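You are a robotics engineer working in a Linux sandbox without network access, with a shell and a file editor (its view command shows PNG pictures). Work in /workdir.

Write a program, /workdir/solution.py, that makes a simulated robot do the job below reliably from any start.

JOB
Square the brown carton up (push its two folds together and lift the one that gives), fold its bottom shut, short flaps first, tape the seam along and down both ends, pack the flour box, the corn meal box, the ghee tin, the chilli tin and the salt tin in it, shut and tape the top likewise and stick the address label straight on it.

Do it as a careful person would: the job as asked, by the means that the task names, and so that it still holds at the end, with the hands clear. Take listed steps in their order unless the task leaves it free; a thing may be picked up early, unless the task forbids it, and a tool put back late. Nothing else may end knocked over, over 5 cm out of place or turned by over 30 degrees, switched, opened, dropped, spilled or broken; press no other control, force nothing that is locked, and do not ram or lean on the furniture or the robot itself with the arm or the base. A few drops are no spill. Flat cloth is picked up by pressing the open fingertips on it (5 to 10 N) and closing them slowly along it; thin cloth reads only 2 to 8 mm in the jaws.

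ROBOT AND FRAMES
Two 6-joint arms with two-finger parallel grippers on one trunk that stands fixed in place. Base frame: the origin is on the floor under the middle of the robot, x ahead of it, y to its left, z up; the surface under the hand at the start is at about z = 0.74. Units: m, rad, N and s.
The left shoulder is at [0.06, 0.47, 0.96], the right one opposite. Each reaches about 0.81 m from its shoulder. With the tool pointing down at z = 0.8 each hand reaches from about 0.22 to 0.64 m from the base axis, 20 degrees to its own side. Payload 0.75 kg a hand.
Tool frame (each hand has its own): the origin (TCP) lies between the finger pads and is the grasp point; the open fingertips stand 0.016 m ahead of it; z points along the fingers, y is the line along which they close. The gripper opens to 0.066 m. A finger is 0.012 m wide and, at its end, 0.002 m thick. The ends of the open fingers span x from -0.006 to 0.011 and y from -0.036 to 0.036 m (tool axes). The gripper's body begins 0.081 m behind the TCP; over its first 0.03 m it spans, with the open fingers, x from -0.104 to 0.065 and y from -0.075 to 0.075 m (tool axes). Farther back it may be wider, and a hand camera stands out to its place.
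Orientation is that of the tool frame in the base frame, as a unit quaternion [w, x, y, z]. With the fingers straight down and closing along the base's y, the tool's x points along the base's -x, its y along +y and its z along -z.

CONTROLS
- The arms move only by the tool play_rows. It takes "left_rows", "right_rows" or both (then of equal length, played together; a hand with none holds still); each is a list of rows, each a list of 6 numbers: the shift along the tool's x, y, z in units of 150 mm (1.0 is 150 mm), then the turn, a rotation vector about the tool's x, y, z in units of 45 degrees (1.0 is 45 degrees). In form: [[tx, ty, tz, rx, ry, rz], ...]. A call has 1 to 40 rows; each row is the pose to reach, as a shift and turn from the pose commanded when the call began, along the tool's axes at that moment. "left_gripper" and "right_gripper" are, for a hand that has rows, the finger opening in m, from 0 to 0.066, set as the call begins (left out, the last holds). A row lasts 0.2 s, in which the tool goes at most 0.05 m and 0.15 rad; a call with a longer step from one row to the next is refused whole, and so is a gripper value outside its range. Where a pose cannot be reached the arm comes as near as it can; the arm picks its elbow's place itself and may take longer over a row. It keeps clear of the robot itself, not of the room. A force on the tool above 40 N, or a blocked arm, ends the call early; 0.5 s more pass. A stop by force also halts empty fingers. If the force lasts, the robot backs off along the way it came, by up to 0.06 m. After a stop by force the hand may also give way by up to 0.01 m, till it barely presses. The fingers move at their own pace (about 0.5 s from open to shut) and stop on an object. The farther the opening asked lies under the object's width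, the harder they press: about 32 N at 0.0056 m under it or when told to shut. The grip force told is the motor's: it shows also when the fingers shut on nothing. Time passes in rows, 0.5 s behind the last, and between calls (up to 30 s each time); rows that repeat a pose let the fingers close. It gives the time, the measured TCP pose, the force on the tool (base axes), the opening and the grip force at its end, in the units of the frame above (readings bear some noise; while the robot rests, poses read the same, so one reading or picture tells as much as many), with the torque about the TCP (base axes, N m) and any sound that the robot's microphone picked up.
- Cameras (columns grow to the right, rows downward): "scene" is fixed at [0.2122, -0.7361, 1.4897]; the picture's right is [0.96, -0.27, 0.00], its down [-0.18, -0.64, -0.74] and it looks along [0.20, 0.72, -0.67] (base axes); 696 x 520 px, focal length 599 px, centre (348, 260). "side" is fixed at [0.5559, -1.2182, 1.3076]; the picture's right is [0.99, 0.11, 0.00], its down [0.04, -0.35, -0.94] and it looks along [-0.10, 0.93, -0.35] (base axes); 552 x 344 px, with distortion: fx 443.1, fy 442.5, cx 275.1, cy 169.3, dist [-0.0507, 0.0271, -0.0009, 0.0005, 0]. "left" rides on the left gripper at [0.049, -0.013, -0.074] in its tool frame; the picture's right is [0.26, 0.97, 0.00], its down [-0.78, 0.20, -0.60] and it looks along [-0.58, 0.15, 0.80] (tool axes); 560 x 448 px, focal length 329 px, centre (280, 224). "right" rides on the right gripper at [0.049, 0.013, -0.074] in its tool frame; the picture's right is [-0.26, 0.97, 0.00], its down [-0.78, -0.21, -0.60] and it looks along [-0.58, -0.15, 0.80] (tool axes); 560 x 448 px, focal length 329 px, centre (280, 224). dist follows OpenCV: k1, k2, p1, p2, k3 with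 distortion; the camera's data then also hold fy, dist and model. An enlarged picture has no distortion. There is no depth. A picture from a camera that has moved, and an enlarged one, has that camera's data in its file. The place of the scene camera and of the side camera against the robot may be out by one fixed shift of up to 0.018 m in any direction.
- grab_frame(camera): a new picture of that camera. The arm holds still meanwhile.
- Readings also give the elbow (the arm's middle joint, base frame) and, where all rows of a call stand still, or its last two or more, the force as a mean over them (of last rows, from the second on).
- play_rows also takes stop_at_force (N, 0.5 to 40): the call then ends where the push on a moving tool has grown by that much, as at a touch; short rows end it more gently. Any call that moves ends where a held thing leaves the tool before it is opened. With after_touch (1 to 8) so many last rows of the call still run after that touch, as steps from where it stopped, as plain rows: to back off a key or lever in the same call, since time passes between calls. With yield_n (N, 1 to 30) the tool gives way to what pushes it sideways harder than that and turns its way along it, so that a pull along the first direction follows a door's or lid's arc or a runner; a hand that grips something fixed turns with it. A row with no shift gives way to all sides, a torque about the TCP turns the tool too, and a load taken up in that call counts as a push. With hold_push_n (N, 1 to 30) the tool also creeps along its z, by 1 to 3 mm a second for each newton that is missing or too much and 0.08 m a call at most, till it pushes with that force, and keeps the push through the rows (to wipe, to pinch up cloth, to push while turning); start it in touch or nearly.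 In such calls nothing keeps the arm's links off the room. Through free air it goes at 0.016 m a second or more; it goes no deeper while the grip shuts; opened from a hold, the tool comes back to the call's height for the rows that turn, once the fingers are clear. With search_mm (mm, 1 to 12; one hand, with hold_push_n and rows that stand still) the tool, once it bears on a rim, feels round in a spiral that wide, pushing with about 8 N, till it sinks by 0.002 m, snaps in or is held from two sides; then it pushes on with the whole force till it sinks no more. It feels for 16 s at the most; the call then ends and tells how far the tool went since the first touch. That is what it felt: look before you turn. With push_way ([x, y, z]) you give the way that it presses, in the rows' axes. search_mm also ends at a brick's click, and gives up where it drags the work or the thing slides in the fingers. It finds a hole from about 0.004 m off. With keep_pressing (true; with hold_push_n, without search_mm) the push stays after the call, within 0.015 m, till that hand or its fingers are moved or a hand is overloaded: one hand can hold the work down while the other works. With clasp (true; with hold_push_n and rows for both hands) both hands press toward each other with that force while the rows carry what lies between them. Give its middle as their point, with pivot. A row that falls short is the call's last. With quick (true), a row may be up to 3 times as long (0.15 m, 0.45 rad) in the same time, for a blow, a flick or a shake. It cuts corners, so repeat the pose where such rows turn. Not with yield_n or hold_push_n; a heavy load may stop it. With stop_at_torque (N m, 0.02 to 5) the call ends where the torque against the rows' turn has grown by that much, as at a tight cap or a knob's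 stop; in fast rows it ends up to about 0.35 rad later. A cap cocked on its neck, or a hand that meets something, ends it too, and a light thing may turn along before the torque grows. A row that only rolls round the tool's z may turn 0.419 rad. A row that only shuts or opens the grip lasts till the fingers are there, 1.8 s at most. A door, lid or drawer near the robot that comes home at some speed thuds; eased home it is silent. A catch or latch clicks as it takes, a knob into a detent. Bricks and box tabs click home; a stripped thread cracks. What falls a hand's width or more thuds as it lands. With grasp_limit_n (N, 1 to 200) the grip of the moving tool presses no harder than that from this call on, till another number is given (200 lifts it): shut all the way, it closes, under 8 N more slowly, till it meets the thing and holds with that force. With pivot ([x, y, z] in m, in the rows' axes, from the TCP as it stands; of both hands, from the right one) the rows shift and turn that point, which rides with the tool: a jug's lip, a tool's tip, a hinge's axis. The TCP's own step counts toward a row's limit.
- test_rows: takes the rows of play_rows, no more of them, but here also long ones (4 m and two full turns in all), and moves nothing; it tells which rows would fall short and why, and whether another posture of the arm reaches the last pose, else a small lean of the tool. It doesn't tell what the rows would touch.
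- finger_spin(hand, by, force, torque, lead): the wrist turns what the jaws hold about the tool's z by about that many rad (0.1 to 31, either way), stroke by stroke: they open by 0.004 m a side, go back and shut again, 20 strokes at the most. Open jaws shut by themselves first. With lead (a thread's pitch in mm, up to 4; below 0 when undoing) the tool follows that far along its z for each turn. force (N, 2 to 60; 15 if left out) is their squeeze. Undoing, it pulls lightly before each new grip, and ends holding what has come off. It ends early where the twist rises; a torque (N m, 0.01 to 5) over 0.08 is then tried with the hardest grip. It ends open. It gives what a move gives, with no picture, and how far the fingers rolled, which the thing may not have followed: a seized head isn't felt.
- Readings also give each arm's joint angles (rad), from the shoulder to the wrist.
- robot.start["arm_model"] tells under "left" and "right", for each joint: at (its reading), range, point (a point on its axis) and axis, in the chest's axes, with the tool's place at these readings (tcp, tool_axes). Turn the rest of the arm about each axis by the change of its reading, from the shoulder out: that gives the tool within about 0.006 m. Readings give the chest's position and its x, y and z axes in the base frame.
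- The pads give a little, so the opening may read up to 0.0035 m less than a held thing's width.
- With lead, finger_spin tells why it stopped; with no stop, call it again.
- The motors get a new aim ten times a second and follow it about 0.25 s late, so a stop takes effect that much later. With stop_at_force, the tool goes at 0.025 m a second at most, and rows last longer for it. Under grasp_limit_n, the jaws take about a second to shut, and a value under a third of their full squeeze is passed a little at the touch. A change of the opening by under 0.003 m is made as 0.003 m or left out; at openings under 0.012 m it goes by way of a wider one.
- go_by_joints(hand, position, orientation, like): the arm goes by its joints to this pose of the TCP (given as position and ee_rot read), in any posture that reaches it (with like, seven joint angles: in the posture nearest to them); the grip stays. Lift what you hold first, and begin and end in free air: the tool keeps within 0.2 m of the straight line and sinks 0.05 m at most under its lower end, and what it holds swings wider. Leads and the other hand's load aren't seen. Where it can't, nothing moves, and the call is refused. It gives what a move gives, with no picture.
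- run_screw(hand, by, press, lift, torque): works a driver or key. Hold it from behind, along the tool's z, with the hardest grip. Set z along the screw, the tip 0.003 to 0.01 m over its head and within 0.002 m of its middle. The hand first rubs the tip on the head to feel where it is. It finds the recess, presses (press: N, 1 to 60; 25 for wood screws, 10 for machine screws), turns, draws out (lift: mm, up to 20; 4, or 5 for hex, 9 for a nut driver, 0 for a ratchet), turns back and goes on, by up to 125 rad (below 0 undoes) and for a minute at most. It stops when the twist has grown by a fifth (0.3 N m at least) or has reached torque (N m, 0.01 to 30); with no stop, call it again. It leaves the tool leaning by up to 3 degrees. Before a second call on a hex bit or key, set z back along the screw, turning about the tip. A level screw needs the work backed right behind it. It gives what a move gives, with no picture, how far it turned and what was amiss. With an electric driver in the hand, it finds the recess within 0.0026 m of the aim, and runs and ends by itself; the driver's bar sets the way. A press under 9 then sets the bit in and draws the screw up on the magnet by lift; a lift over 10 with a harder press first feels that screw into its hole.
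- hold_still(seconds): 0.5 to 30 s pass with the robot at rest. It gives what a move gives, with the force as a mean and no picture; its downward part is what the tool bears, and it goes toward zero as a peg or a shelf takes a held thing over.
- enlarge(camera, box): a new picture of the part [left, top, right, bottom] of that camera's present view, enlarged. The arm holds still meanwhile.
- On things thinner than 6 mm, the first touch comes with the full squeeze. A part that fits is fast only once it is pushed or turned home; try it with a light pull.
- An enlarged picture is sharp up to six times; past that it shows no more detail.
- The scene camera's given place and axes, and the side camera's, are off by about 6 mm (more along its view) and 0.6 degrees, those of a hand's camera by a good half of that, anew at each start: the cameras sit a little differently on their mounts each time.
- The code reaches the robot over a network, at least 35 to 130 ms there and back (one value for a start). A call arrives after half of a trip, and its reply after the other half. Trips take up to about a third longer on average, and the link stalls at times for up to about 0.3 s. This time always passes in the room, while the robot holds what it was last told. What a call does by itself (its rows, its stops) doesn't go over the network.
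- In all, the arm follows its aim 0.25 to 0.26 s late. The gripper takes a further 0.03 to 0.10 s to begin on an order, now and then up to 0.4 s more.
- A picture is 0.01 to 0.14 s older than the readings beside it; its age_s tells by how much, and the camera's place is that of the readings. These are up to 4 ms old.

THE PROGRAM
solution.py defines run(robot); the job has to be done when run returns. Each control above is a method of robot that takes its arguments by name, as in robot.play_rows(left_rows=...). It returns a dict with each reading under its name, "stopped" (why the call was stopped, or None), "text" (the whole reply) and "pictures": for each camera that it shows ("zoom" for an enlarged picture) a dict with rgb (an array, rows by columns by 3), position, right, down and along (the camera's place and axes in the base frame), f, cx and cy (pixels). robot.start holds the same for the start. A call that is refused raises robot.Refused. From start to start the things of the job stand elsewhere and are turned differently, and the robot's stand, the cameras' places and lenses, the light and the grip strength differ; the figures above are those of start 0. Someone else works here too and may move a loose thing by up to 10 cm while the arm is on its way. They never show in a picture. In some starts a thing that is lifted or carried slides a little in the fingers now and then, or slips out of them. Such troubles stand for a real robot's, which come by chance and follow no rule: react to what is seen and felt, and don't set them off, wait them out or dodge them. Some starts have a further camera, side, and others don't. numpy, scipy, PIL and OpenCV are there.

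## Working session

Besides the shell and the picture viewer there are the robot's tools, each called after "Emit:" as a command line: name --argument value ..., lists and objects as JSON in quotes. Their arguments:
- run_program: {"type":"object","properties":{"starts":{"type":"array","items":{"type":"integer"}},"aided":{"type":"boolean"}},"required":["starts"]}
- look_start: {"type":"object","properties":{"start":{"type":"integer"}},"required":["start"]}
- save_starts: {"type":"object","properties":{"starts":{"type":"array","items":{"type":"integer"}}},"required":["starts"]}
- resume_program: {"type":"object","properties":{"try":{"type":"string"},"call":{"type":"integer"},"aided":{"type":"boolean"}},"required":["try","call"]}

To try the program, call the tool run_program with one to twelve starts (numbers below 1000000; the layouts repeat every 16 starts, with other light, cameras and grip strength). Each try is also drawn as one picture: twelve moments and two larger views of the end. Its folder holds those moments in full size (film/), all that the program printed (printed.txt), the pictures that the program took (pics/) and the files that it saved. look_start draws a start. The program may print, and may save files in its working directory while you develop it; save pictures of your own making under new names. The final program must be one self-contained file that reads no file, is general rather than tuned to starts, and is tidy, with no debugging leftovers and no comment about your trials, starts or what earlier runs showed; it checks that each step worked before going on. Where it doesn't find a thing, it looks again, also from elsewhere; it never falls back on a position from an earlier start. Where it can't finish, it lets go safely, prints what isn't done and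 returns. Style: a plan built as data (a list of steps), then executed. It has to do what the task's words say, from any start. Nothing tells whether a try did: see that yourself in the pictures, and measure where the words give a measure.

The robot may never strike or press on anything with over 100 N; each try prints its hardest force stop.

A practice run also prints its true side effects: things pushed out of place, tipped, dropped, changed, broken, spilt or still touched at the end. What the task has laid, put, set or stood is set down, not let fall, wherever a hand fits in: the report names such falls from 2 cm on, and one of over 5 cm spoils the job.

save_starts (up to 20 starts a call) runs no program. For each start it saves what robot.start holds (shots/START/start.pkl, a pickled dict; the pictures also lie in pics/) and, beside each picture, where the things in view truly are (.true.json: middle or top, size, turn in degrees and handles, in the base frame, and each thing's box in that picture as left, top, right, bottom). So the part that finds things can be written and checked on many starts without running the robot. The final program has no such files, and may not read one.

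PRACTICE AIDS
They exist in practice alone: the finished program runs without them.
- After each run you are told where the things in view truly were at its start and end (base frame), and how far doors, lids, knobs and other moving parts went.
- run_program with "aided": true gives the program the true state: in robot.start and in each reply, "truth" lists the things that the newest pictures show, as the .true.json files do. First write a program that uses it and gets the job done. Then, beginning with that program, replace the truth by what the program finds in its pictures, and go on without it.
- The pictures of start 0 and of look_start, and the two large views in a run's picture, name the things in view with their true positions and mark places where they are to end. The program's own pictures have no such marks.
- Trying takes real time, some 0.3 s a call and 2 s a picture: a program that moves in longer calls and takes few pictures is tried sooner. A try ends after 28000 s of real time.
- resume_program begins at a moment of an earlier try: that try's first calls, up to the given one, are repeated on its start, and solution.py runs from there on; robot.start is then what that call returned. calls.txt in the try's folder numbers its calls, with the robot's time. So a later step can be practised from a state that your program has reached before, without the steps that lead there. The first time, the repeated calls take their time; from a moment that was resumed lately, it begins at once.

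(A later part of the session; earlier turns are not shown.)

```bash
cd /workdir/dev; cat j0.py j1.py
```

```text
# ---------------------------------------------------------------- finding things

GOODS = ("flour box", "corn meal box", "ghee tin", "chilli tin", "salt tin")
ARM_DOUBT = [0.012, 0.012, 0.015, 0.03, 0.03, 0.05] + [0.006] * 3 + [0.002] * 3
PLATFORM = 0.17


class Job(Bot):
    """The robot, and what it has found out about the things on the table."""

    def __init__(self, robot):
        super().__init__(robot)
        self.stance = self.box = self.shear = self.flaps = self.views = None
        self.near = self.far = None
        self.grip = self.gun_home = self.lid = None
        self.spots, self.sites, self.packed = {}, {}, set()
        self.unbroken = self.has_gun = False
        self.attempt = 0

    @property
    def upright(self):
        return self.stance == "upright"

    def view(self, arm):
        return View(self.robot.grab_frame(camera=arm.name)["pictures"][arm.name], arm)

    def aim_at(self, arm, target, lean=15, distance=0.36, swing=0):
        """The pose for a picture of target from the side of the arm's shoulder, or as near to that as the arm reaches."""
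        target = np.array([*target[:2], TABLE + 0.02])
        for turn, more in itertools.product((swing, 0, 30, -30), (0, 10, -10, 20, -20, 30)):
            out = heading(math.atan2(*(target - arm.shoulder)[1::-1]) + rad(turn))
            T = arm.gaze(target - distance * slant(lean + more, out), target, -out)
            hand = at(T, HAND)
            if 0.25 < arm.span(T) < REACH and arm.elbow_out(T) < ELBOW_ROOM and hand[:, 0].min() > 0.08 and hand[:, 1].max() < arm.wall - 0.02:
                return T
        log("      NO LOOK", mm(target))  #D
        return arm.park

    def look(self, arm, target, *how):
        self.ready(arm, [self.aim_at(arm, target, *how)])
        return self.view(arm)

    def park(self, *arms):
        for arm in arms or self.arms:
            self.ready(arm, [arm.park])

    def wait(self, seconds):
        self.took(self.robot.hold_still(seconds=seconds))


def cardboard(views):
    return [view.colour("brown") * (1 - view.colour("orange")) for view in views]


def spot_flat_carton(job):
    """Roughly where the flat carton lies, give or take a half turn."""
    views = []
    for arm in job.arms:
        views.append(job.look(arm, [0.42, 0.06 + 0.12 * job.attempt * arm.side], 25, 0.42))
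        job.park(arm)
    masks = cardboard(views)
    seeds = [[*p, a] for p in blobs(views, masks, TABLE, 0.3) for a in np.radians(range(0, 180, 15))]
    return search(placed([FLAT.reshape(-1, 3)]), seeds, [0.02, 0.02, 0.1], views, masks)[:1]


def varied_looks(arm, target, count=7):
    """Poses that show target and differ in their joint angles as much as can be."""
    found = []
    for x, y, z, roll in itertools.product((0.24, 0.33, 0.42), (-0.06, 0.06, 0.18, 0.3), (1.08, 1.15), range(-120, 121, 40)):
        T = arm.gaze(np.array([x, target[1] + arm.side * y, z]), target, -heading(rad(roll)))
        hand = at(T, HAND)
        if hand[:, 2].min() > 0.93 and 0.15 < hand[:, 0].min() and hand[:, 0].max() < target[0] + 0.1 and arm.span(T) < REACH and arm.elbow_out(T) < ELBOW_ROOM:
            q, miss = arm.ik(T, [0.8, 0.3, 1.3, 0, 1.3, 0.5], 20)
            if miss < 3e-4 and q[4] > 0 and arm.room(q, [T]) > 0.3:
                found.append((q, T))
    chosen = found[:1]
    while len(chosen) < min(count, len(found)):
        chosen.append(max(found, key=lambda f: min(np.linalg.norm((f[0] - q) * [2, 2, 2, 1, 1.5, 0.6]) for q, _ in chosen)))
    return [T for _, T in sorted(chosen, key=lambda f: f[0][5])]


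def calibrate(job):
    """Find the flat carton, and from many views of it by how much the joints' readings and the cameras are out."""
    job.park()
    job.move({}, grips={job.L: 0.066, job.R: 0.066})
    errors = lambda x, arm: np.split(x[3:15] if arm is job.L else x[15:], 2)
    for guess in spot_flat_carton(job):
        views = []
        for arm in job.arms:
            for T in varied_looks(arm, np.array([*guess[:2], TABLE])):
                job.ready(arm, [T])
                views.append(job.view(arm))
            job.park(arm)
        masks, cameras = cardboard(views), lambda x: [view.placed(*errors(x, view.arm)) for view in views]
        x, share, n = max((fit(placed(FLAT), np.r_[guess - [0, 0, half], np.zeros(24)], [0.05, 0.05, 0.2] + 2 * ARM_DOUBT, views, masks,
                               (60, 45, 32, 24, 16, 12, 8, 6, 4, 4, 4), cameras) for half in (0, math.pi)), key=lambda f: f[1])
        log("   calibrated", x[:3], round(share, 2), n, mm(x[3:15]), mm(x[15:]))  #D
        if share > 0.7:
            for arm in job.arms:
                arm.calibrate(*errors(x, arm))
            for view, camera in zip(views, cameras(x)):
                view.camera = camera
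            job.stance, job.box = "flat", level([*x[:2], TABLE], x[2])
            check_flat(job)  #D
            job.near = -table_edge(views, -X, (-0.46, -0.15), (-0.4, 0.6), -PLATFORM)
            job.far = max(job.near + 0.36, at(job.box, FLAT)[..., 0].max())


def may_lie(job, name):
    """A test of whether a thing may be at a place, given where the others are."""
    def test(p):
        others = [F for other, F in job.spots.items() if other != name and F[2, 3] == TABLE]
        side = p[1] > -0.05 if name in GOODS else p[1] < (job.spots["tape gun"][1, 3] - 0.05 if name == "label" else 0)
        return side and p[0] > job.near - 0.02 and all(np.linalg.norm(p - F[:2, 3]) > 0.04 for F in others)
    return test


def seek(job, name, views=()):
    """Find a thing: in the views at hand, else where it was seen last, else all over its side of the table."""
    arm = job.L if name in GOODS else job.R
    targets = [[x, y] for y in ((0.3, 0.5, 0.12) if arm is job.L else (-0.2, -0.4)) for x in (0.3, 0.46, 0.62)]
    looks = [(job.spots[name][:2, 3], 15, 0.34, swing) for swing in (0, 45) if name in job.spots]
    looks += [(target, lean, 0.38, swing) for lean, swing in ((20, 0), (30, -30 * arm.side)) for target in targets]
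    F = find(name, views, may_lie(job, name))
    while F is None and looks:
        F = find(name, [job.look(arm, *looks.pop(0))], may_lie(job, name))
    if F is None:
        raise Trouble(f"the {name} was not found")
    job.spots[name] = F
    check_spot(job, name)  #D
    return F


def survey(job):
    """Find the goods, the tape gun, the label and the table's left edge, where a wall may stand."""
    views = [job.look(job.L, [job.near + x, y], 20, 0.38) for x, y in ((0.12, 0.28), (0.12, 0.5), (0.35, 0.5), (0.35, 0.28))]
    job.L.wall = table_edge(views, Y, (0.5, 0.85), (job.near, job.near + 0.4), job.L.wall)
    for name in GOODS:
        job.L.wall = max(job.L.wall, seek(job, name, views)[1, 3] + 0.08)
    job.park(job.L)
    views = [job.look(job.R, [job.near + 0.25, y], 20, 0.38) for y in (-0.2, -0.38)]
    for name in ("tape gun", "label"):
        seek(job, name, views)
    job.park(job.R)


def around(guess):
    """Values of x, y and yaw round those of guess."""
    return [np.r_[guess[:2] + d, guess[2] + a] for d in itertools.product((-0.12, -0.06, 0, 0.06, 0.12), repeat=2) for a in (-0.4, 0, 0.4)]


Stance = collections.namedtuple("Stance", "name shape guess doubt height hinges")


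def match(stance, views):
    """The values at which the carton, in this stance, fits the views; and how well, or 0 if it doesn't."""
    _, shape, guess, doubt, _, hinges = stance
    masks, start = cardboard(views), guess
    for _ in range(4):
        x, share, n = fit(shape, start, doubt, views, masks, (30, 22, 16, 12, 8, 6, 5, 5))
        log("   measure", stance.name, mm(x[:2]), np.degrees(x[2:]).round(1), round(share, 2), n, "views", views[0].n)  #D
        start = swing(coverage(shape, views, masks), x, hinges)
        if start is x and share > 0.55 and n > 60:
            return x, share
        if share < 0.45 or start is x:
            seeds = [np.r_[place, rest[3:]] for place in around(guess) for rest in (guess, start)]
            start = search(shape, seeds, [0.02, 0.02, 0.1] + [0] * (len(guess) - 3), views, masks)[0]
    return start, 0


def measure(job, *stances):
    """Look at the carton with both hands and note in which of these stances, the likeliest first, it is and where."""
    stances = list(stances)
    for attempt in range(3):
        height = max(stance.height for stance in stances)
        job.views, middle, found = [], np.array([*stances[0].guess[:2], TABLE + height / 2]), []
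        for arm in job.arms:
            eye = [max(middle[0] - 0.1, 0.24) + 0.03 * attempt, middle[1] + arm.side * 0.27, TABLE + 0.33 + 0.4 * height]
            job.ready(arm, [arm.gaze(np.array(eye), middle)])
            job.views.append(job.view(arm))
        for i, stance in enumerate(stances):
            x, share = match(stance, job.views)
            stances[i] = stance._replace(guess=x)
            found.append(share)
            if share > 0.8:
                break
        if max(found) > 0:
            job.stance, _, x, *_ = stances[np.argmax(found)]
            job.box, job.flaps, job.shear = level([*x[:2], TABLE], x[2]), np.degrees(x[3:7]), x[-1]
            check_carton(job)  #D
            return
    raise Trouble("the carton could not be measured")


def values_of(F, *more):
    return np.array([*F[:2, 3], yaw_of(F), *more])


def lying_flat(F):
    return Stance("flat", placed(FLAT), values_of(F), [0.03, 0.03, 0.15], 0, [])


def lying_open(F, shear):
    shape = lambda v: placed(carton([0] * 4, [0] * 4, v[3], LYING))(v)
    return Stance("tube", shape, values_of(F, shear), [0.03, 0.03, 0.15, 0.4], 0.15 * math.cos(shear), [3])


def standing(B, long, short, upright):
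    """The standing box: after its place come the angles of its left, right, near and far upper flaps, and its shear."""
    shape = lambda v: placed(carton([v[3], v[5], v[4], v[6]], [upright * math.pi / 2] * 4, v[7]))(v)
    doubt = [0.03, 0.03, 0.15, 0.2, 0.2] + [0.05 if short > 80 else 0.2] * 2 + [0.02 if upright else 0.1]
    guess = values_of(B, *np.radians([long, long, short, short, 0]))
    return Stance("upright" if upright else "bottom up", shape, guess, doubt, 0.16 if upright else 0.25, range(3, 7))


def on_its_end(B):
    shape = lambda v: placed(carton([math.pi / 2] * 4, [0] * 4, v[3], rotm(Y, -math.pi / 2)))(v)
    return Stance("on end", shape, values_of(B, 0), [0.03, 0.03, 0.15, 0.04], 0.2, [])


def measure_box(job, B, long, short):
    """Find the standing box near B, and the angles of its upper flaps, which should be near these."""
    measure(job, standing(B, long, short, job.upright))


def watch_box(job, view):
    """A function that tells where the box has gone since this view, from a new picture of the same hand in the same place."""
    B, shape = job.box, placed(standing(job.box, 0, 0, job.upright).shape([0, 0, 0, *np.radians(job.flaps), 0]) - TABLE * UP)

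    def seen(guess, view):
        masks = cardboard([view])
        for start in (lambda: guess, lambda: search(shape, around(guess), [0.02, 0.02, 0.1], [view], masks)[0]):
            x, share, n = fit(shape, start(), [0.03, 0.03, 0.15], [view], masks, (22, 16, 12, 8, 6, 5, 5))
            log("      watch", mm(x[:2]), round(deg(x[2]), 1), round(share, 2), n)  #D
            if share > 0.6 and n > 40:
                return x
        return guess

    first = last = seen(values_of(B), view)

    def frame():
        nonlocal last
        last = seen(last, job.view(view.arm))
        x = values_of(B) + last - first
        job.box = level([*x[:2], TABLE], x[2])
        return job.box

    return frame


# ---------------------------------------------------------------- room to work

BOX_DISCS = [(x, 0, 0.036, 0.042) for x in (-0.027, 0, 0.027)]
DISCS = {
    "flour box": BOX_DISCS, "corn meal box": BOX_DISCS,
    "ghee tin": [(0, 0, 0.027, 0.042)], "chilli tin": [(0, 0, 0.023, 0.036)], "salt tin": [(0, 0, 0.023, 0.036)],
    "tape gun": [(0.035, 0.009, 0.056, 0.058), (0.1, -0.03, 0.025, 0.058), (0.14, -0.05, 0.018, 0.058)]
    + [(x, -0.017, 0.015, 0.046) for x in np.arange(-0.145, -0.02, 0.02)],
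    "label": [(0.026, 0, 0.08, 0.078), (-0.03, 0, 0.048, 0.078)],
}
GUN_RESERVE = 0.033
HAND_AT_GUN = np.array([[x, 0.04, 0] for x in (-0.06, -0.08, -0.1)])
RAIL = np.array([[x, y, -0.081] for x in (-0.032, 0.032) for y in (-0.075, 0.075)])
FINGERS = np.array([[x, s * y, z] for s in (-1, 1) for x, y, z in ((0, 0.036, TIP), (0.011, 0.038, 0), (-0.011, 0.038, 0),
                                                                   (0.018, 0.044, -0.025), (-0.018, 0.044, -0.025), (0, 0.055, -0.05))])


def discs(job, names):
    """These things as upright discs: x, y, radius and top."""
    return np.array([[*at(job.spots[name], [x, y, 0])[:2], r, TABLE + top] for name in names for x, y, r, top in DISCS[name]] + [[9, 9, 0, 0]])


def clearance(points, obstacles):
    beside = np.linalg.norm(points[..., None, :2] - obstacles[:, :2], axis=-1) - obstacles[:, 2]
    return np.maximum(beside, points[..., None, 2] - obstacles[:, 3]).min((-1, -2))


def rim_points(long, wide, z=0.0):
    """Points round a rectangle."""
    ts = np.linspace(-0.5, 0.5, 9)
    return np.array([[long * a, wide * b, z] for t in ts for s in (-0.5, 0.5) for a, b in ((t, s), (s, t))])


def off_platform(points, height):
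    """How far these points keep from the robot's platform, if it counts as so high."""
    return np.maximum(points[..., 0] - PLATFORM - 0.005, points[..., 2] - height).min(-1)


def hand_points(poses):
    return np.concatenate([at(T, np.vstack([FINGERS, HAND[2:]])) for T in poses])


Work = collections.namedtuple("Work", "left right outline support uses_gun", defaults=[False])


def margins(job, work, frames):
    """By how much, at each of these frames, the work stays in reach, on the table and clear of gun, label and robot."""
    frames = np.array(frames)
    world = lambda p: np.einsum("nij,pj->npi", frames[:, :3, :3], np.array(p)) + frames[:, None, :3, 3]
    outline = world(work.outline)
    points = np.concatenate([outline, world(hand_points(work.left + work.right))], 1)
    reach = [REACH - np.linalg.norm(world([at(T, [0, 0, -0.2]) for T in poses]) - arm.shoulder, axis=2).max(1)
             for arm, poses in zip(job.arms, (work.left, work.right)) if poses]
    if work.uses_gun:
        reach[1] -= GUN_RESERVE
        reach.append(clearance(outline, np.array([[*p[:2], 0.018, 9] for p in at(job.spots["tape gun"], HAND_AT_GUN)])))
    return np.array(reach + [frames[:, 0, 3] - job.near - work.support, job.far + 0.01 - outline[..., 0].max(1),
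                             off_platform(points, 0.845), off_platform(world(np.concatenate([at(T, RAIL) for T in work.left + work.right])), 0.877),
                             clearance(points, discs(job, ("tape gun", "label"))) - 0.008])


def suits(job, work, F):
    return margins(job, work, [F]).min() > 0


def site(job, work, yaws, liked):
    """The frame that leaves the work the widest margin and, of those with enough, lies nearest to the one liked."""
    frames = [level([x, y, TABLE], rad(a)) for x in np.arange(job.near + work.support - 0.02, job.far - 0.1, 0.01)
              for y in np.arange(-0.08, 0.22, 0.01) for a in yaws]
    least = np.concatenate([margins(job, work, frames[i:i + 200]).min(0) for i in range(0, len(frames), 200)])
    far = [np.linalg.norm(F[:2, 3] - liked[:2, 3]) + 0.15 * abs(wrap(yaw_of(F) - yaw_of(liked))) for F in frames]
    best = frames[np.argmax(np.minimum(least, 0.012) - 0.05 * np.array(far))]
    log("   site", mm(best[:2, 3]), round(deg(yaw_of(best))), mm(margins(job, work, [best])[:, 0]))  #D
    return best


# ---------------------------------------------------------------- the goods

def facing(job, name, lean):
    """The frame of one of the goods, turned as far as it looks the same, that leaves the hand most room."""
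    F, L = job.spots[name], job.L
    home = math.atan2(*(L.shoulder - F[:3, 3])[1::-1])
    turns = np.radians(range(-90, 91, 15)) if "tin" in name else wrap(yaw_of(F) - home + np.array([0, math.pi]))
    others = discs(job, [other for other in job.spots if other != name])
    if job.upright:
        others = np.vstack([others, [[*p[:2], 0.01, TABLE + 0.15] for p in at(job.box, rim_points(0.33, 0.27))]])

    def merit(turn):
        T = level(F[:3, 3], home + turn) @ grip_of(name, lean)
        room = clearance(hand_points([T]), others), REACH - L.span(T), L.wall - 0.01 - at(T, HAND)[:, 1].max()
        return min(*room, 2 * off_platform(at(T, RAIL), 0.877), 0.015) - 0.005 * abs(turn)

    return level(F[:3, 3], home + max(turns, key=merit))


def within_reach(job, T):
    """T, leant by up to 8 degrees about the fingertips if that brings the wrist within reach."""
    out = np.cross(UP, T[:3, 3] - job.L.shoulder)
    for lean in (0, 3, 6, 8):
        leant = swung(T, at(T, [0, 0, TIP]), out, -rad(lean))
        if job.L.span(leant) < REACH - 0.005:
            break
    return leant


def above(arm, T, height):
    """T raised by height, and drawn in toward the shoulder as far as the arm needs."""
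    return arm.drawn_in(shifted(T, height * UP), REACH)


def draw_near(job, name):
    """Slide a thing that is out of the grip's reach toward the shoulder, with the shut fingers on its top."""
    L, F = job.L, job.spots[name]
    out = unit((F[:3, 3] - L.shoulder) * [1, 1, 0])
    T = tip(F[:3, 3] + THINGS[name].size[2] * UP, axes(slant(38, out), x=-out))
    way = np.linalg.norm((F[:3, 3] - L.shoulder)[:2]) - 0.56
    job.ready(L, [shifted(T, 0.08 * UP - 0.06 * out), T, shifted(T, -way * out)])
    job.move({L: shifted(T, 0.02 * UP)}, grips={L: 0})
    job.settle(L)
    job.move({L: T}, pushes={L: -5 * UP}, step=0.008)
    job.move({L: shifted(T, -way * out)}, pushes={L: -5 * UP - 3 * out}, step=0.01)
    job.move({L: shifted(L.aim, 0.08 * UP)}, grips={L: 0.066})
    job.spots[name] = shifted(F, -way * out)


def pick(job, name, lean):
    """Take one of the goods in the left hand. Returns its frame as it was taken and the tool's pose in that, or None."""
    L, H = job.L, grip_of(name, lean)
    seek(job, name)
    F = facing(job, name, lean)
    if L.span(within_reach(job, F @ H)) > REACH + 0.004:
        return draw_near(job, name)
    T = within_reach(job, F @ H)
    job.ready(L, [above(L, T, 0.15), T])
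    job.move({L: above(L, T, 0.05)}, grips={L: 0.066})
    F = track(name, job.view(L), F)
    if F is None:
        job.move({L: above(L, T, 0.15)})
        return None
    job.spots[name], T = F, within_reach(job, F @ H)
    job.settle(L)
    job.move({L: [above(L, T, 0.035), T]}, step=0.012)
    brief("at " + name, "L", False)  #D
    if abs(L.T[2, 3] - T[2, 3]) < 0.008:
        job.move({}, grips={L: 0}, rest=5, grasp_limit_n=15)
        brief("shut", "L", False)  #D
        if holds(job, name):
            return F, shifted(inv(F) @ T, -(L.lag @ F[:3, :3]) * [1, 0, 1])
    job.move({}, grips={L: 0.066}, rest=2)
    job.move({L: above(L, T, 0.15)})
    return None


def holds(job, name):
    return abs(job.L.gap - THINGS[name].size[1] + 0.001) < 0.005


def set_down(job, name, goal, H, height):
    """Lower what the left hand holds at H from this height to the frame goal(), and let go there. Returns whether it could."""
    L = job.L
    for _ in range(3):
        for _ in range(2):
            G = goal()
            T, rise = within_reach(job, G @ H), TABLE + height - G[2, 3]
            job.ready(L, [above(L, T, rise), T])
            if not holds(job, name):
                return False
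        job.settle(L)
        job.move({L: shifted(T, 0.006 * UP)}, step=0.012)
        job.move({L: T}, pushes={L: -2.5 * UP}, step=0.008, rest=1)
        brief("down " + name, "L")  #D
        if not holds(job, name):
            return False
        if L.tips[2] < at(T, [0, 0, TIP])[2] + 0.02:
            L.hold(None)
            job.move({L: L.T}, grips={L: min(L.gap + 0.01, 0.066)}, rest=2)
            job.move({L: above(L, T, 0.05)}, step=0.015)
            job.move({L: above(L, T, max(rise, 0.12))})
            job.spots[name] = G
            return True
        job.move({L: above(L, T, rise)}, step=0.02)
    return False


def transfer(job, name, goal, lean, height):
    """Bring one of the goods to the frame goal(its present frame), over everything up to this height."""
    L = job.L
    for _ in range(6):
        F, H = pick(job, name, lean) or (None, None)
        if F is None:
            continue
        L.hold(1.2)
        job.move({L: above(L, F @ H, 0.03)}, step=0.012)
        if holds(job, name):
            job.move({L: above(L, F @ H, height)}, step=0.02)
        if holds(job, name) and set_down(job, name, lambda: goal(F), H, height):
            return
        if holds(job, name):
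            set_down(job, name, lambda: F, H, height)
        L.hold(None)
        job.move({L: above(L, L.aim, max(TABLE + 0.2 - L.tips[2], 0.0))}, grips={L: 0.066})
    raise Trouble(f"the {name} could not be picked up and carried")


def set_aside(job, name, taken, box):
    """Move one of the goods to the nearest spot that is clear of the points taken, of the box and of the others."""
    def goal(F):
        others = discs(job, [other for other in GOODS if other != name])
        size = THINGS[name].size[0] / 2
        spots = np.array([[x, y, TABLE] for x in np.arange(max(job.near + 0.02 + size, 0.29), 0.58, 0.01)
                          for y in np.arange(0.3, job.L.wall - 0.1, 0.01)])
        gaps = np.minimum.reduce([clearance(spots[:, None], others) - size - 0.035,
                                  np.linalg.norm(spots[:, None, :2] - taken[:, :2], axis=2).min(1) - size - 0.025,
                                  np.linalg.norm(spots[:, None, :2] - box[:, :2], axis=2).min(1) - 0.11])
        best = np.argmax(np.minimum(gaps, 0.015) - 0.03 * np.linalg.norm(spots - F[:3, 3], axis=1))
        log("   aside", name, mm(spots[best]), mm(gaps[best]))  #D
        return level(spots[best], yaw_of(F))

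    transfer(job, name, goal, 0, 0.065)
```

```bash
cd /workdir/dev; cat poses.py j2.py
```

```text
# ---------------------------------------------------------------- where the hands go on the carton
#
# The flat carton's frame has x toward the fold that gives. The box's frame stands on the table, with x along the
# seam toward its near end and y toward the right arm. Flap angles are in degrees from upright, inward.

HIGH, LOW = 0.1788, 0.105
ROLLER = np.array([0.141, -0.050, 0.0])
LABEL_ASIDE = 0.031
HOOK = 0.016


def folds_shift(angle):
    """How far the flat carton is pushed along by the time its short walls have risen to this angle."""
    return 0.1425 * (1 - math.cos(rad(min(angle, 90)))) * np.interp(angle, [25, 60], [0, 1])


def behind_fold(angle, out=0.0, up=0.0):
    """The left hand behind the fold that stays down, with the short walls at this angle."""
    z, lean = np.interp(angle, [25, 35, 88], [0.003, 0.005, 0.011]), np.interp(angle, [35, 88], [14, 48])
    return tip([folds_shift(angle) - 0.185 - out, 0, z + up], axes(slant(lean, X), x=-X))


def on_fold(angle, out=0.0, up=0.0, lean=13):
    """The right hand with one fingertip at the hinge of the fold that gives and the other on top of it."""
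    lean = np.interp(angle, [10, 45, 100, 137], [lean, 30, 30, 15])
    across = slant(90 + lean, -X)
    hinge = np.array([0.03 + folds_shift(angle) + SHORT * math.cos(rad(angle)) + out, 0, BOARD + SHORT * math.sin(rad(angle)) + up])
    return tip(hinge + HOOK / 2 * across, axes(slant(lean, -X), y=across))


def at_tube(side, away):
    """A hand against a short wall of the open tube, where it is well above the table before and after standing it up."""
    up = unit(UP - Y)
    return tip([side * (0.1086 + away), -0.04, 0.145], axes(-side * X - 0.25 * up, x=-up))


def by_flap(out, top, angle, radius, off):
    """The point at radius from a flap's hinge and off its outer face; out is the way that its wall faces."""
    t, short = rad(angle), abs(out[0]) > 0.5
    hinge = (top - 0.006) * UP + LONG / 2 * out if short else (top - 0.0025) * UP + SHORT / 2 * out
    return hinge + radius * (math.cos(t) * UP - math.sin(t) * out) + off * (math.sin(t) * UP + math.cos(t) * out)


def outward(kind, side):
    return side * X if kind == "short" else -side * Y


def bottom_flap(kind, side, angle, off=0.005):
    """A hand on the outside of a bottom flap."""
    out = outward(kind, side)
    if kind == "short":
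        R = axes(slant(np.interp(angle, [0, 60, 90, 130], [35, 30, 15, 8]), -out), y=X)
        return tip(by_flap(out, HIGH, angle, np.interp(angle, [0, 90, 130], [0.06, 0.047, 0.04]), off), R)
    return tip(by_flap(out, HIGH, angle, np.interp(angle, [30, 90], [0.064, 0.05]), off), axes(slant(50, -out), x=out))


def top_hand(kind, side, angle):
    """How a hand is turned, and how far it keeps aside, at a top flap."""
    out = outward(kind, side)
    if kind == "long":
        return axes(slant(np.interp(angle, [-12, 20, 70], [0, 20, 28]), -out), x=out), 0.032 * side * X
    if side > 0:
        return axes(slant(np.interp(angle, [-12, 10, 120], [5, 25, 15]), -X), x=-Y), -0.01 * Y
    return axes(unit(slant(22, -Y) + 0.1 * X), x=Y), -0.01 * Y


def top_flap(kind, side, angle, off=0.005):
    """A hand on the outside of a top flap."""
    out, (R, aside) = outward(kind, side), top_hand(kind, side, angle)
    if angle > 0:
        return tip(by_flap(out, LOW, angle, np.interp(angle, [30, 90], [0.062, 0.05 if kind == "long" else 0.045]), off) + aside, R)
    return tip(by_flap(out, LOW, angle, FLAP, 0) - 0.019 * UP + (off + 0.003) * out + aside, R)


def inside_flap(kind, side, angle, off=0.004):
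    """A hand on the inside of a top flap."""
    out, (R, aside) = outward(kind, side), top_hand(kind, side, 20)
    if kind == "long":
        R, aside = axes(slant(28, -out), x=out), 0 * X
        off += max(0, 0.017 * math.tan(rad(28 + angle)))
    return tip(by_flap(out, LOW, angle, np.interp(-angle, [90, 125], [0.06, 0.055]), -off) + aside, R)


def over_seam(top, z, s=0.035):
    """The left hand astride the seam, on both long flaps."""
    return tip([s, 0, top + z], axes(slant(20, -X), x=X))


def beside_seam(top, z):
    """The left hand on its own side of the lid, out of the gun's way."""
    return tip([0, -0.05, top + z], axes(slant(48, Y), x=-Y))


def presser(yaw, s, z):
    """The left hand with its fingertips on the far short flap and its body over the near one; yaw is the box's."""
    toward = heading(rad(146) - yaw + math.pi)
    return tip([s, -0.055, LOW - 0.006 + z], axes(slant(46, toward), x=np.cross(toward, UP)))


def at_side(side, away, z):
    """A hand that comes from above against a long wall."""
    return tip([0, -side * (0.0816 + away), z], axes(slant(30, side * Y), x=-side * Y))


def at_wall(side, away):
    """A hand that lies level against a long wall while the bottom is up."""
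    T = tip([0, -side * (0.0786 + away), 0], axes(slant(87, side * Y), x=-UP))
    return shifted(swung(T, np.zeros(3), Y, rad(45)), [0.035, 0, 0.145])


def on_gun(lean, x, z):
    """The right hand on the handle, in the frame of the gun: x toward the roller, z through the roll's hub."""
    return tip([x, -0.0167, z], axes(slant(lean, X), y=-Y))


def gun_at(top, s, z, pitch, yaw=0, aside=0, tilt=11):
    """The gun with its roller at s along the seam and z over the lid, its handle pitched toward the near end and tilted to the right."""
    R = rotm(X, -rad(tilt)) @ rotm(UP, rad(yaw)) @ rotm(Y, rad(pitch)) @ np.column_stack([-UP, -X, Y])
    return pose(np.array([s, aside, top + z]) - R @ ROLLER, R)


def on_far_end(z, off=0.0):
    return -0.122 - off, z, np.interp(z, [-0.06, -0.01], [-4, 4]), 0, 0.004


def on_seam(s, off=0.0):
    return s, 0.016 + off, 11, 0, -0.002


def on_near_end(z, off=0.0):
    return 0.124 + off, z, 55, 12, -0.002, 6


def laying(angle, z=0.0):
    """The right hand with the label's near end, while its far end is on the lid and it slopes at this angle."""
    return tip([-0.057 + 0.104 * math.cos(rad(angle)), LABEL_ASIDE, LOW + 0.104 * math.sin(rad(angle)) + z], axes(slant(48, -X), y=-UP))


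def on_lid(s, z, aside=0.0):
    """A hand that presses on the label."""
    return tip([s, LABEL_ASIDE + aside, LOW + z], axes(slant(12, -Y), x=Y))


def both_hands(poses):
    return poses(1), poses(-1)


def lying(shear):
    """The box's frame, in that of the open tube, such that its short walls are where the hands take the tube's."""
    R = np.column_stack([-X, -UP, -Y])
    return pose([0.04 * math.tan(shear), 0, 0.0786 * math.cos(shear)] - R @ [0, 0, 0.1275], R)


def on_end(angle, height):
    """The box's frame, in the one that it had bottom up, when tipped over its far end with its middle at this height."""
    return pose(height * UP, rotm(Y, -rad(angle))) @ pose(-0.1 * UP)


def grip_of(name, lean):
    """The tool's pose on one of the goods, whose x axis points to the wrist's side."""
    return tip([0, 0, THINGS[name].size[2] - 0.019], axes(slant(lean, -X), x=X))


ON_LONG_FLAP = tip([0, -0.0768, HIGH + 0.045], axes(slant(35, -X), y=-Y))
ON_SHORT_FLAP = tip([0.105, 0, 0.03], axes(-slant(35, Y), y=-X))
ON_LABEL = tip([-0.047, 0, 0], axes(slant(52, X), y=-UP))
OVERTURNED = pose(HIGH * UP, rotm(Y, math.pi))
ON_HANDLE, SAGGED = on_gun(16, -0.042, -0.012), on_gun(54.5, -0.036, -0.009)
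BEFORE_THE_FAR_END = (-0.15, 0.05, 8, 0, 0.035)
GUN_PLACES = [BEFORE_THE_FAR_END, on_far_end(-0.07, 0.015), on_far_end(-0.01), (-0.124, 0.022, 8), on_seam(-0.086, 0.016), on_seam(0.116, 0.008),
              on_near_end(0.02, 0.008), on_near_end(-0.046, 0.018)]
SLOTS = [(level([-0.058, 0.031, 0.0072], rad(-40)), 15), (level([-0.058, -0.035, 0.0072], rad(40)), 15), (level([-0.008, 0, 0.0072], 0), 15),
         (level([0.053, 0, 0.0072], rad(90)), 0), (level([0.053, 0, 0.0492], rad(90)), 0)]

SQUARING = Work([behind_fold(2, 0.01), behind_fold(90), shifted(lying(0) @ at_tube(1, 0.035), 0.07 * X)],
                [on_fold(2, 0.007), on_fold(94), on_fold(137), shifted(lying(0) @ at_tube(-1, 0.035), 0.07 * X)], rim_points(0.36, 0.26), 0.085)
SHUTTING = Work(*both_hands(lambda side: [bottom_flap("short", side, a) for a in (0, 90, 150)] + [at_tube(side, 0.04)] + [ON_LONG_FLAP] * (side > 0)),
                rim_points(0.22, 0.17), 0.09)
TAPING = {top: Work([over_seam(top, 0.06), beside_seam(top, 0)], [gun_at(top, *place) @ SAGGED for place in GUN_PLACES],
                    np.vstack([rim_points(0.217, 0.157), [-0.2, 0, top]]), 0.055, True) for top in (HIGH, LOW)}
TAPING[HIGH].left.extend([bottom_flap("long", 1, 90), at_wall(1, 0.035), on_end(90, 0.1086) @ at_wall(1, 0.02)])
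TAPING[HIGH].right.extend([bottom_flap("long", -1, 90), at_wall(-1, 0.045), on_end(90, 0.1086) @ at_wall(-1, 0.04)])
PACKING = Work(*both_hands(lambda side: [place(kind, side, a) for kind in ("long", "short")
                                         for place, a in ((inside_flap, 0), (inside_flap, -102), (top_flap, -55), (top_flap, 90))]
                           + [shifted(F @ grip_of("ghee tin", lean), 0.13 * UP) for F, lean in SLOTS if side > 0]
                           + [OVERTURNED @ ON_SHORT_FLAP] * (side < 0)),
               np.vstack([rim_points(0.217, 0.157), rim_points(0.37, 0.15, 0.085), rim_points(0.21, 0.31, 0.085)]), 0.075)
LABELLING = Work([], [laying(50, 0.05), laying(0), on_lid(-0.05, 0.03), on_lid(0.05, 0.03)], rim_points(0.217, 0.157), 0.05)


# ---------------------------------------------------------------- squaring the carton up

def make_room(job):
    """Choose where each part of the job is done, and set aside the goods that stand in the way."""
    F, sites = job.box, job.sites
    sites["squaring"] = F if ready_to_square(job) else site(job, SQUARING, range(-97, -82, 7), F)
    sites["bottom"] = site(job, TAPING[HIGH], range(155, 171, 5), level([job.near + 0.14, 0.02, TABLE], rad(155)))
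    sites["shutting"] = site(job, SHUTTING, [90], sites["bottom"])
    sites["packing"] = site(job, PACKING, range(135, 171, 5), sites["bottom"])
    sites["top"] = site(job, TAPING[LOW], range(135, 171, 5), sites["packing"])
    sites["label"] = site(job, LABELLING, range(135, 171, 5), sites["top"])
    names = in_the_way(job)
    for name in names:
        taken, box = room_needed(job)
        set_aside(job, name, taken[taken[:, 2] < TABLE + 0.06], box)
    if names:
        measure(job, lying_flat(job.box))


def room_needed(job):
    """Points that the carton and the left hand will take up in squaring it, and the rim of the open box in packing it."""
    sites = job.sites
    return (np.vstack([at(C, SQUARING.outline) for C in sliding_way(job, job.box, sites["squaring"])]
                      + [at(sites["squaring"], hand_points(SQUARING.left)), at(sites["shutting"], rim_points(0.26, 0.3))]),
            at(sites["packing"], rim_points(0.33, 0.27)))


def in_the_way(job, margin=0.015):
    """The goods that stand too near the room needed, from left to right."""
    taken, box = room_needed(job)
    return [name for name in sorted(GOODS, key=lambda name: -job.spots[name][1, 3])
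            if clearance(taken, discs(job, [name])) < margin or np.linalg.norm(box - job.spots[name][:3, 3], axis=1).min() < 0.075 + margin]


def ready_to_square(job):
    return suits(job, SQUARING, job.box) and abs(wrap(yaw_of(job.box) + math.pi / 2)) < rad(13)


def sliding_way(job, F, goal):
    """Frames from F to goal on which the flat carton stays off the table's far part."""
    way = [blend(F, goal, s) for s in np.linspace(0, 1, 9)]
    return [shifted(C, min(0, job.far + 0.003 - at(C, FLAT)[..., 0].max()) * X) for C in way]


def slide_flat(job):
    """Slide and turn the flat carton, with both hands pressing on it, to where it can be squared up."""
    for _ in range(6):
        F, goal = job.box, job.sites["squaring"]
        if ready_to_square(job):
            return
        turn = np.clip(wrap(yaw_of(goal) - yaw_of(F)), -1.2, 1.2)
        way = sliding_way(job, F, level(goal[:3, 3], yaw_of(F) + turn))
        across = F[:3, :3].T @ heading(math.pi / 2 - turn / 2)

        def hand(arm, C, z=0.0):
            p = at(C, np.clip(0.13 * arm.side * across - 0.03 * F[0, :3], [-0.14, -0.09, 0], [0.14, 0.09, 0])) + (0.008 + z) * UP
            out = (p - arm.shoulder) * [1, 1, 0]
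            return tip(p, axes(slant(np.interp(np.linalg.norm(out), [0.55, 0.7], [12, 36]), unit(out)), x=-out))

        for arm in job.arms:
            job.ready(arm, [hand(arm, F, 0.13)] + [hand(arm, C) for C in way])
        job.move({arm: hand(arm, F, 0.025) for arm in job.arms}, grips={job.L: 0, job.R: 0})
        job.settle(*job.arms)
        job.move({arm: hand(arm, F) for arm in job.arms}, pushes={arm: -6 * UP for arm in job.arms}, step=0.01)
        drag = {arm: 2.5 * unit(hand(arm, way[-1])[:3, 3] - hand(arm, way[-2])[:3, 3] + 1e-6) - 6 * UP for arm in job.arms}
        job.move({arm: [hand(arm, C) for C in way[1:]] for arm in job.arms}, pushes=drag, step=0.012, rest=1)
        brief("slid")  #D
        job.move({arm: hand(arm, way[-1], 0.015) for arm in job.arms}, step=0.008)
        job.move({arm: hand(arm, way[-1], 0.15) for arm in job.arms}, grips={job.L: 0.066, job.R: 0.066})
        measure(job, lying_flat(way[-1]))
    if margins(job, SQUARING, [job.box]).min() < -0.012:
        raise Trouble("the flat carton could not be slid to a clear place")


def lift_fold(job, lean):
    """Push the folds together, lift the one that gives and lead it up till the walls stand. Returns whether they do."""
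    L, R, F = job.L, job.R, job.box
    ex = F[:3, 0]
    left, right = lambda *how: F @ behind_fold(*how), lambda angle, out=0, up=0: F @ on_fold(angle, out, up, lean)
    span = lambda: np.linalg.norm(R.tips - L.tips)

    def lead(angles, force, down, step=0.01):
        low = angles[0] < 20
        stopped = job.move({L: [left(a) for a in angles], R: [right(a) for a in angles]}, step=step, rest=int(low),
                           pushes={L: force * ex - 1.5 * low * UP, R: -force * ex - down * UP})
        brief(f"to{angles[-1]} span={mm(span())} slack={mm((R.lag - L.lag) @ ex)}")  #D
        return not stopped and (R.lag - L.lag) @ ex < 0.022

    job.ready(L, [left(2, 0.01, 0.12), left(2), left(90)])
    job.ready(R, [right(2, 0.007, 0.12), right(2), right(94), right(137)])
    job.move({L: left(2, 0.01, 0.015), R: right(2, 0.007, 0.015)}, grips={L: 0.04, R: HOOK})
    job.settle(L, R)
    job.move({L: left(2, 0.008), R: right(2, 0.007)}, pushes={L: -1.5 * UP, R: -2 * UP}, step=0.008, rest=1)
    held, flat = lead([2], 8, 1.5, 0.008), span()
    lever = max(abs(np.cross(arm.tips - arm.points[0], ex)[2]) for arm in job.arms)
    if held and lead([10], min(17, 6.9 / lever), 0, 0.006) and lead([25, 35], 7, 2):
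        if span() > flat - 0.004:
            lead([2], 4, 0)
        elif lead([45], 5, 3) and lead([58, 70, 80, 92], 4, 5):
            return True
    job.move({arm: shifted(arm.aim, -0.025 * arm.side * ex) for arm in job.arms}, step=0.008)
    job.move({arm: shifted(arm.aim, 0.18 * UP) for arm in job.arms})
    return False


def break_in(job):
    """Lead the lifted fold on past square and hold it there, so that the walls stay standing."""
    L, R, F = job.L, job.R, job.box
    ex = F[:3, 0]
    job.move({R: F @ on_fold(94)}, pushes={R: -4 * ex - 8 * UP}, rest=1)
    brief("press")  #D
    job.move({L: [shifted(L.aim, -0.03 * ex + 0.04 * UP), shifted(L.aim, -0.14 * ex + 0.2 * UP)]})
    job.move({R: [F @ on_fold(a) for a in np.linspace(94, 137, 6)]}, pushes={R: -6 * UP}, step=0.008)
    brief("over")  #D
    job.wait(8)
    job.move({R: [F @ on_fold(a) for a in np.linspace(137, 94, 6)]}, pushes={R: -3 * UP}, step=0.008)
    brief("back")  #D
    job.move({R: [shifted(R.aim, 0.03 * ex + 0.012 * UP), shifted(R.aim, 0.05 * ex + 0.08 * UP)]}, step=0.012)
    brief("free")  #D


def squared(job):
    return job.stance == "tube" and abs(job.shear) < rad(28)


def square_up(job):
    slide_flat(job)
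    F = job.box
    lifted = lift_fold(job, (13, 18, 10, 22, 15)[job.attempt])
    if lifted:
        break_in(job)
    job.move({}, grips={job.L: 0.066, job.R: 0.066})
    measure(job, lying_open(shifted(F, 0.08 * F[:3, 0]), 0.2) if lifted else lying_open(F, rad(88)))


# ---------------------------------------------------------------- turning and moving the box

def tumbling(E, goal, middle):
    """Frames on which the box turns about its middle from E to goal, just off the table."""
    corners = slab([0, 0, middle], [0.217, 0.157, 2 * middle])
    way = [blend(E @ pose(middle * UP), goal @ pose(middle * UP), s) @ pose(-middle * UP) for s in np.linspace(0, 1, 7)]
    return [shifted(C, (TABLE + 0.018 - at(C, corners)[:, 2].min()) * UP) for C in way] + [goal]


def carry_by_flap(job, arm, H, way):
    """Pinch a flap, with the tool at H in the box's frame, and lead the box through the frames of way."""
    poses = [C @ H for C in way]
    job.ready(arm, [shifted(backed(poses[0], 0.075), 0.06 * UP), backed(poses[0], 0.07)] + poses)
    job.move({arm: backed(poses[0], 0.065)}, grips={arm: 0.055})
    job.settle(arm)
    job.move({arm: poses[0]}, step=0.015)
    job.move({}, grips={arm: 0}, rest=3, grasp_limit_n=200)
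    brief("pinch", arm.name[0].upper())  #D
    held = 0.0006 < arm.gap < 0.007 and not job.move({arm: poses[1:-1]}, step=0.015, turn=0.08)
    brief("over", arm.name[0].upper())  #D
    if held:
        job.move({arm: poses[-1]}, step=0.008, rest=1)
        brief("down", arm.name[0].upper())  #D
    job.move({}, grips={arm: 0.035}, rest=2)
    job.move({arm: [backed(arm.aim, 0.07), shifted(backed(arm.aim, 0.08), 0.04 * UP)]}, step=0.02)
    job.move({}, grips={arm: 0.066})
    return held


def clasp(job, hand, way, gap):
    """Take the box between both hands, at hand(side, away) in its frame, and lead it through the frames of way."""
    arms = job.arms
    hands = lambda C, away=0: {arm: C @ hand(arm.side, away) for arm in arms}
    squeeze = lambda C: {arm: 6 * (hands(C)[arm] - hands(C, 1)[arm])[:3, 3] for arm in arms}
    for arm in arms:
        beside = hands(way[0], 0.035)[arm]
        job.ready(arm, [shifted(beside, 0.12 * UP), beside] + [hands(C)[arm] for C in way])
    job.move(hands(way[0], 0.03), grips={arm: gap for arm in arms})
    job.settle(*arms)
    stopped = job.move(hands(way[0]), pushes=squeeze(way[0]), step=0.01)
    brief("clasp")  #D
    held = not stopped and sum(arm.lag @ arm.push / 6 for arm in arms) > -0.014
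    if held:
        job.move({arm: [hands(C)[arm] for C in way[1:-1]] for arm in arms}, pushes=squeeze(way[-1]), step=0.015, turn=0.08)
        brief("over")  #D
        job.move(hands(way[-1]), pushes=squeeze(way[-1]), step=0.008, turn=0.08)
        brief("down")  #D
    C = way[-1 if held else 0]
    job.move(hands(C, 0.015), step=0.006)
    job.move({arm: [T, shifted(T, (TABLE + 0.27 - T[2, 3]) * UP)] for arm, T in hands(C, 0.045).items()})
    job.move({}, grips={arm: 0.066 for arm in arms})
    return held


def likeliest_first(worked, after, before):
    return (after, before) if worked else (before, after)


def stand_up(job):
    """Turn the tube square to the robot and stand it on its top flaps, so that its bottom is up."""
    if not squared(job):
        square_up(job)
    goal = job.sites["shutting"]
    E, turned = job.box @ lying(job.shear), level(job.box[:3, 3], -math.pi / 2) @ lying(job.shear)
    held = clasp(job, at_tube, [E, shifted(E, 0.018 * UP)] + tumbling(turned, goal, 0.1275), 0.042)
    measure(job, *likeliest_first(held, standing(goal, 0, 0, False), lying_open(job.box, job.shear)))


def well_placed(job, goal, work):
    B = job.box
    return abs(wrap(yaw_of(B) - yaw_of(goal))) < rad(9) and (suits(job, work, B) or apart(B, goal)[0] < 0.008)


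def shift_open_box(job, name, work):
    """Carry the box, bottom up, by a long flap to the site of this name unless it is near enough."""
    goal = job.sites[name]
    for _ in range(3):
        B = job.box
        if well_placed(job, goal, work):
            return
        way = [B] + [shifted(blend(B, goal, s), 0.012 * UP) for s in np.linspace(0, 1, 5)] + [goal]
        measure_box(job, goal if carry_by_flap(job, job.L, ON_LONG_FLAP, way) else B, 0, job.flaps[2:].mean())
    if margins(job, work, [job.box]).min() < -0.015:
        raise Trouble("the box could not be brought to a good place")


def shift_box(job, name, work):
    """Bring the box, between both hands, to the site of this name unless it is near enough."""
    goal = job.sites[name]
    hand = lambda side, away: at_side(side, away, 0.065 if job.upright else 0.135)
    for _ in range(3):
        B = job.box
        if well_placed(job, goal, work):
            return
        way = [B] + [shifted(blend(B, goal, s), 0.008 * (not job.upright) * UP) for s in np.linspace(0, 1, 5)] + [goal]
        measure_box(job, goal if clasp(job, hand, way, 0.066) else B, job.flaps[:2].mean(), job.flaps[2:].mean())
    if margins(job, work, [job.box]).min() < -0.015:
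        raise Trouble("the box could not be brought to a good place")


# ---------------------------------------------------------------- flaps

def follow(job, arms, stages, place, normal, force=None):
    """Lead hands through stages (angle, more force), each pushing along its normal with what it takes to keep up."""
    force = force or {arm: 0.0 for arm in arms}
    for angle, more in stages:
        n = {arm: normal(arm, angle) for arm in arms}
        if job.move({arm: place(arm, angle) for arm in arms}, pushes={arm: (force[arm] + more) * n[arm] for arm in arms}, step=0.012):
            raise Trouble("a hand was stopped at a flap")
        for arm in arms:
            force[arm] = np.clip(force[arm] + more + 0.8 * (arm.lag @ n[arm]) / arm.give(n[arm]), 0, 14)
        state(f"{angle} " + " ".join(f"{force[arm]:.1f} {mm(arm.lag)}" for arm in arms)) if VERBOSE or (angle, more) == stages[-1] else 0  #D
    return force


def inward(B, kind):
    """The way to push a flap shut, by hand and angle."""
    return lambda arm, a: B[:3, :3] @ -(math.cos(rad(max(a, 0))) * outward(kind, arm.side) + math.sin(rad(max(a, 0))) * UP)


FOLDING = [(0, 1), (8, 4), (16, 1), (25, 0), (35, 0), (48, 0), (62, 0), (76, 0), (90, 0)]


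def fold_bottom(job, kind, beyond, hold):
    """Fold a pair of the bottom's flaps in and on through the angles beyond, and hold them there for some seconds."""
    B, arms = job.box, job.arms
    place = lambda arm, angle, off=0.005: B @ bottom_flap(kind, arm.side, angle, off)
    for arm in arms:
        job.ready(arm, [shifted(place(arm, 0, 0.035), 0.05 * UP)] + [place(arm, a) for a in [0, 45, 90] + beyond])
    job.move({arm: place(arm, 0, 0.03) for arm in arms}, grips={arm: 0.05 * (kind == "long") for arm in arms})
    job.settle(*arms)
    follow(job, arms, FOLDING + [(a, 0) for a in beyond], place, inward(B, kind))
    job.wait(hold)
    back = [(120, 0.005), (90, 0.005), (80, 0.03)] if kind == "short" else [(60, 0.005), (30, 0.02), (10, 0.035)]
    job.move({arm: [place(arm, *way) for way in back] for arm in arms}, step=0.02)
    job.move({arm: shifted(arm.aim, (TABLE + 0.29 - arm.tips[2]) * UP) for arm in arms})
    job.move({}, grips={arm: 0.066 for arm in arms})
    state("off")  #D


def fold_bottom_short(job):
    shift_open_box(job, "shutting", SHUTTING)
    fold_bottom(job, "short", [105, 120, 135, 150], 10)
    measure_box(job, job.box, 0, 88)


def fold_bottom_long(job):
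    if abs(job.flaps[0]) < 15:
        shift_open_box(job, "bottom", TAPING[HIGH])
    fold_bottom(job, "long", [90], 6)
    measure_box(job, job.box, 48, 88)
```

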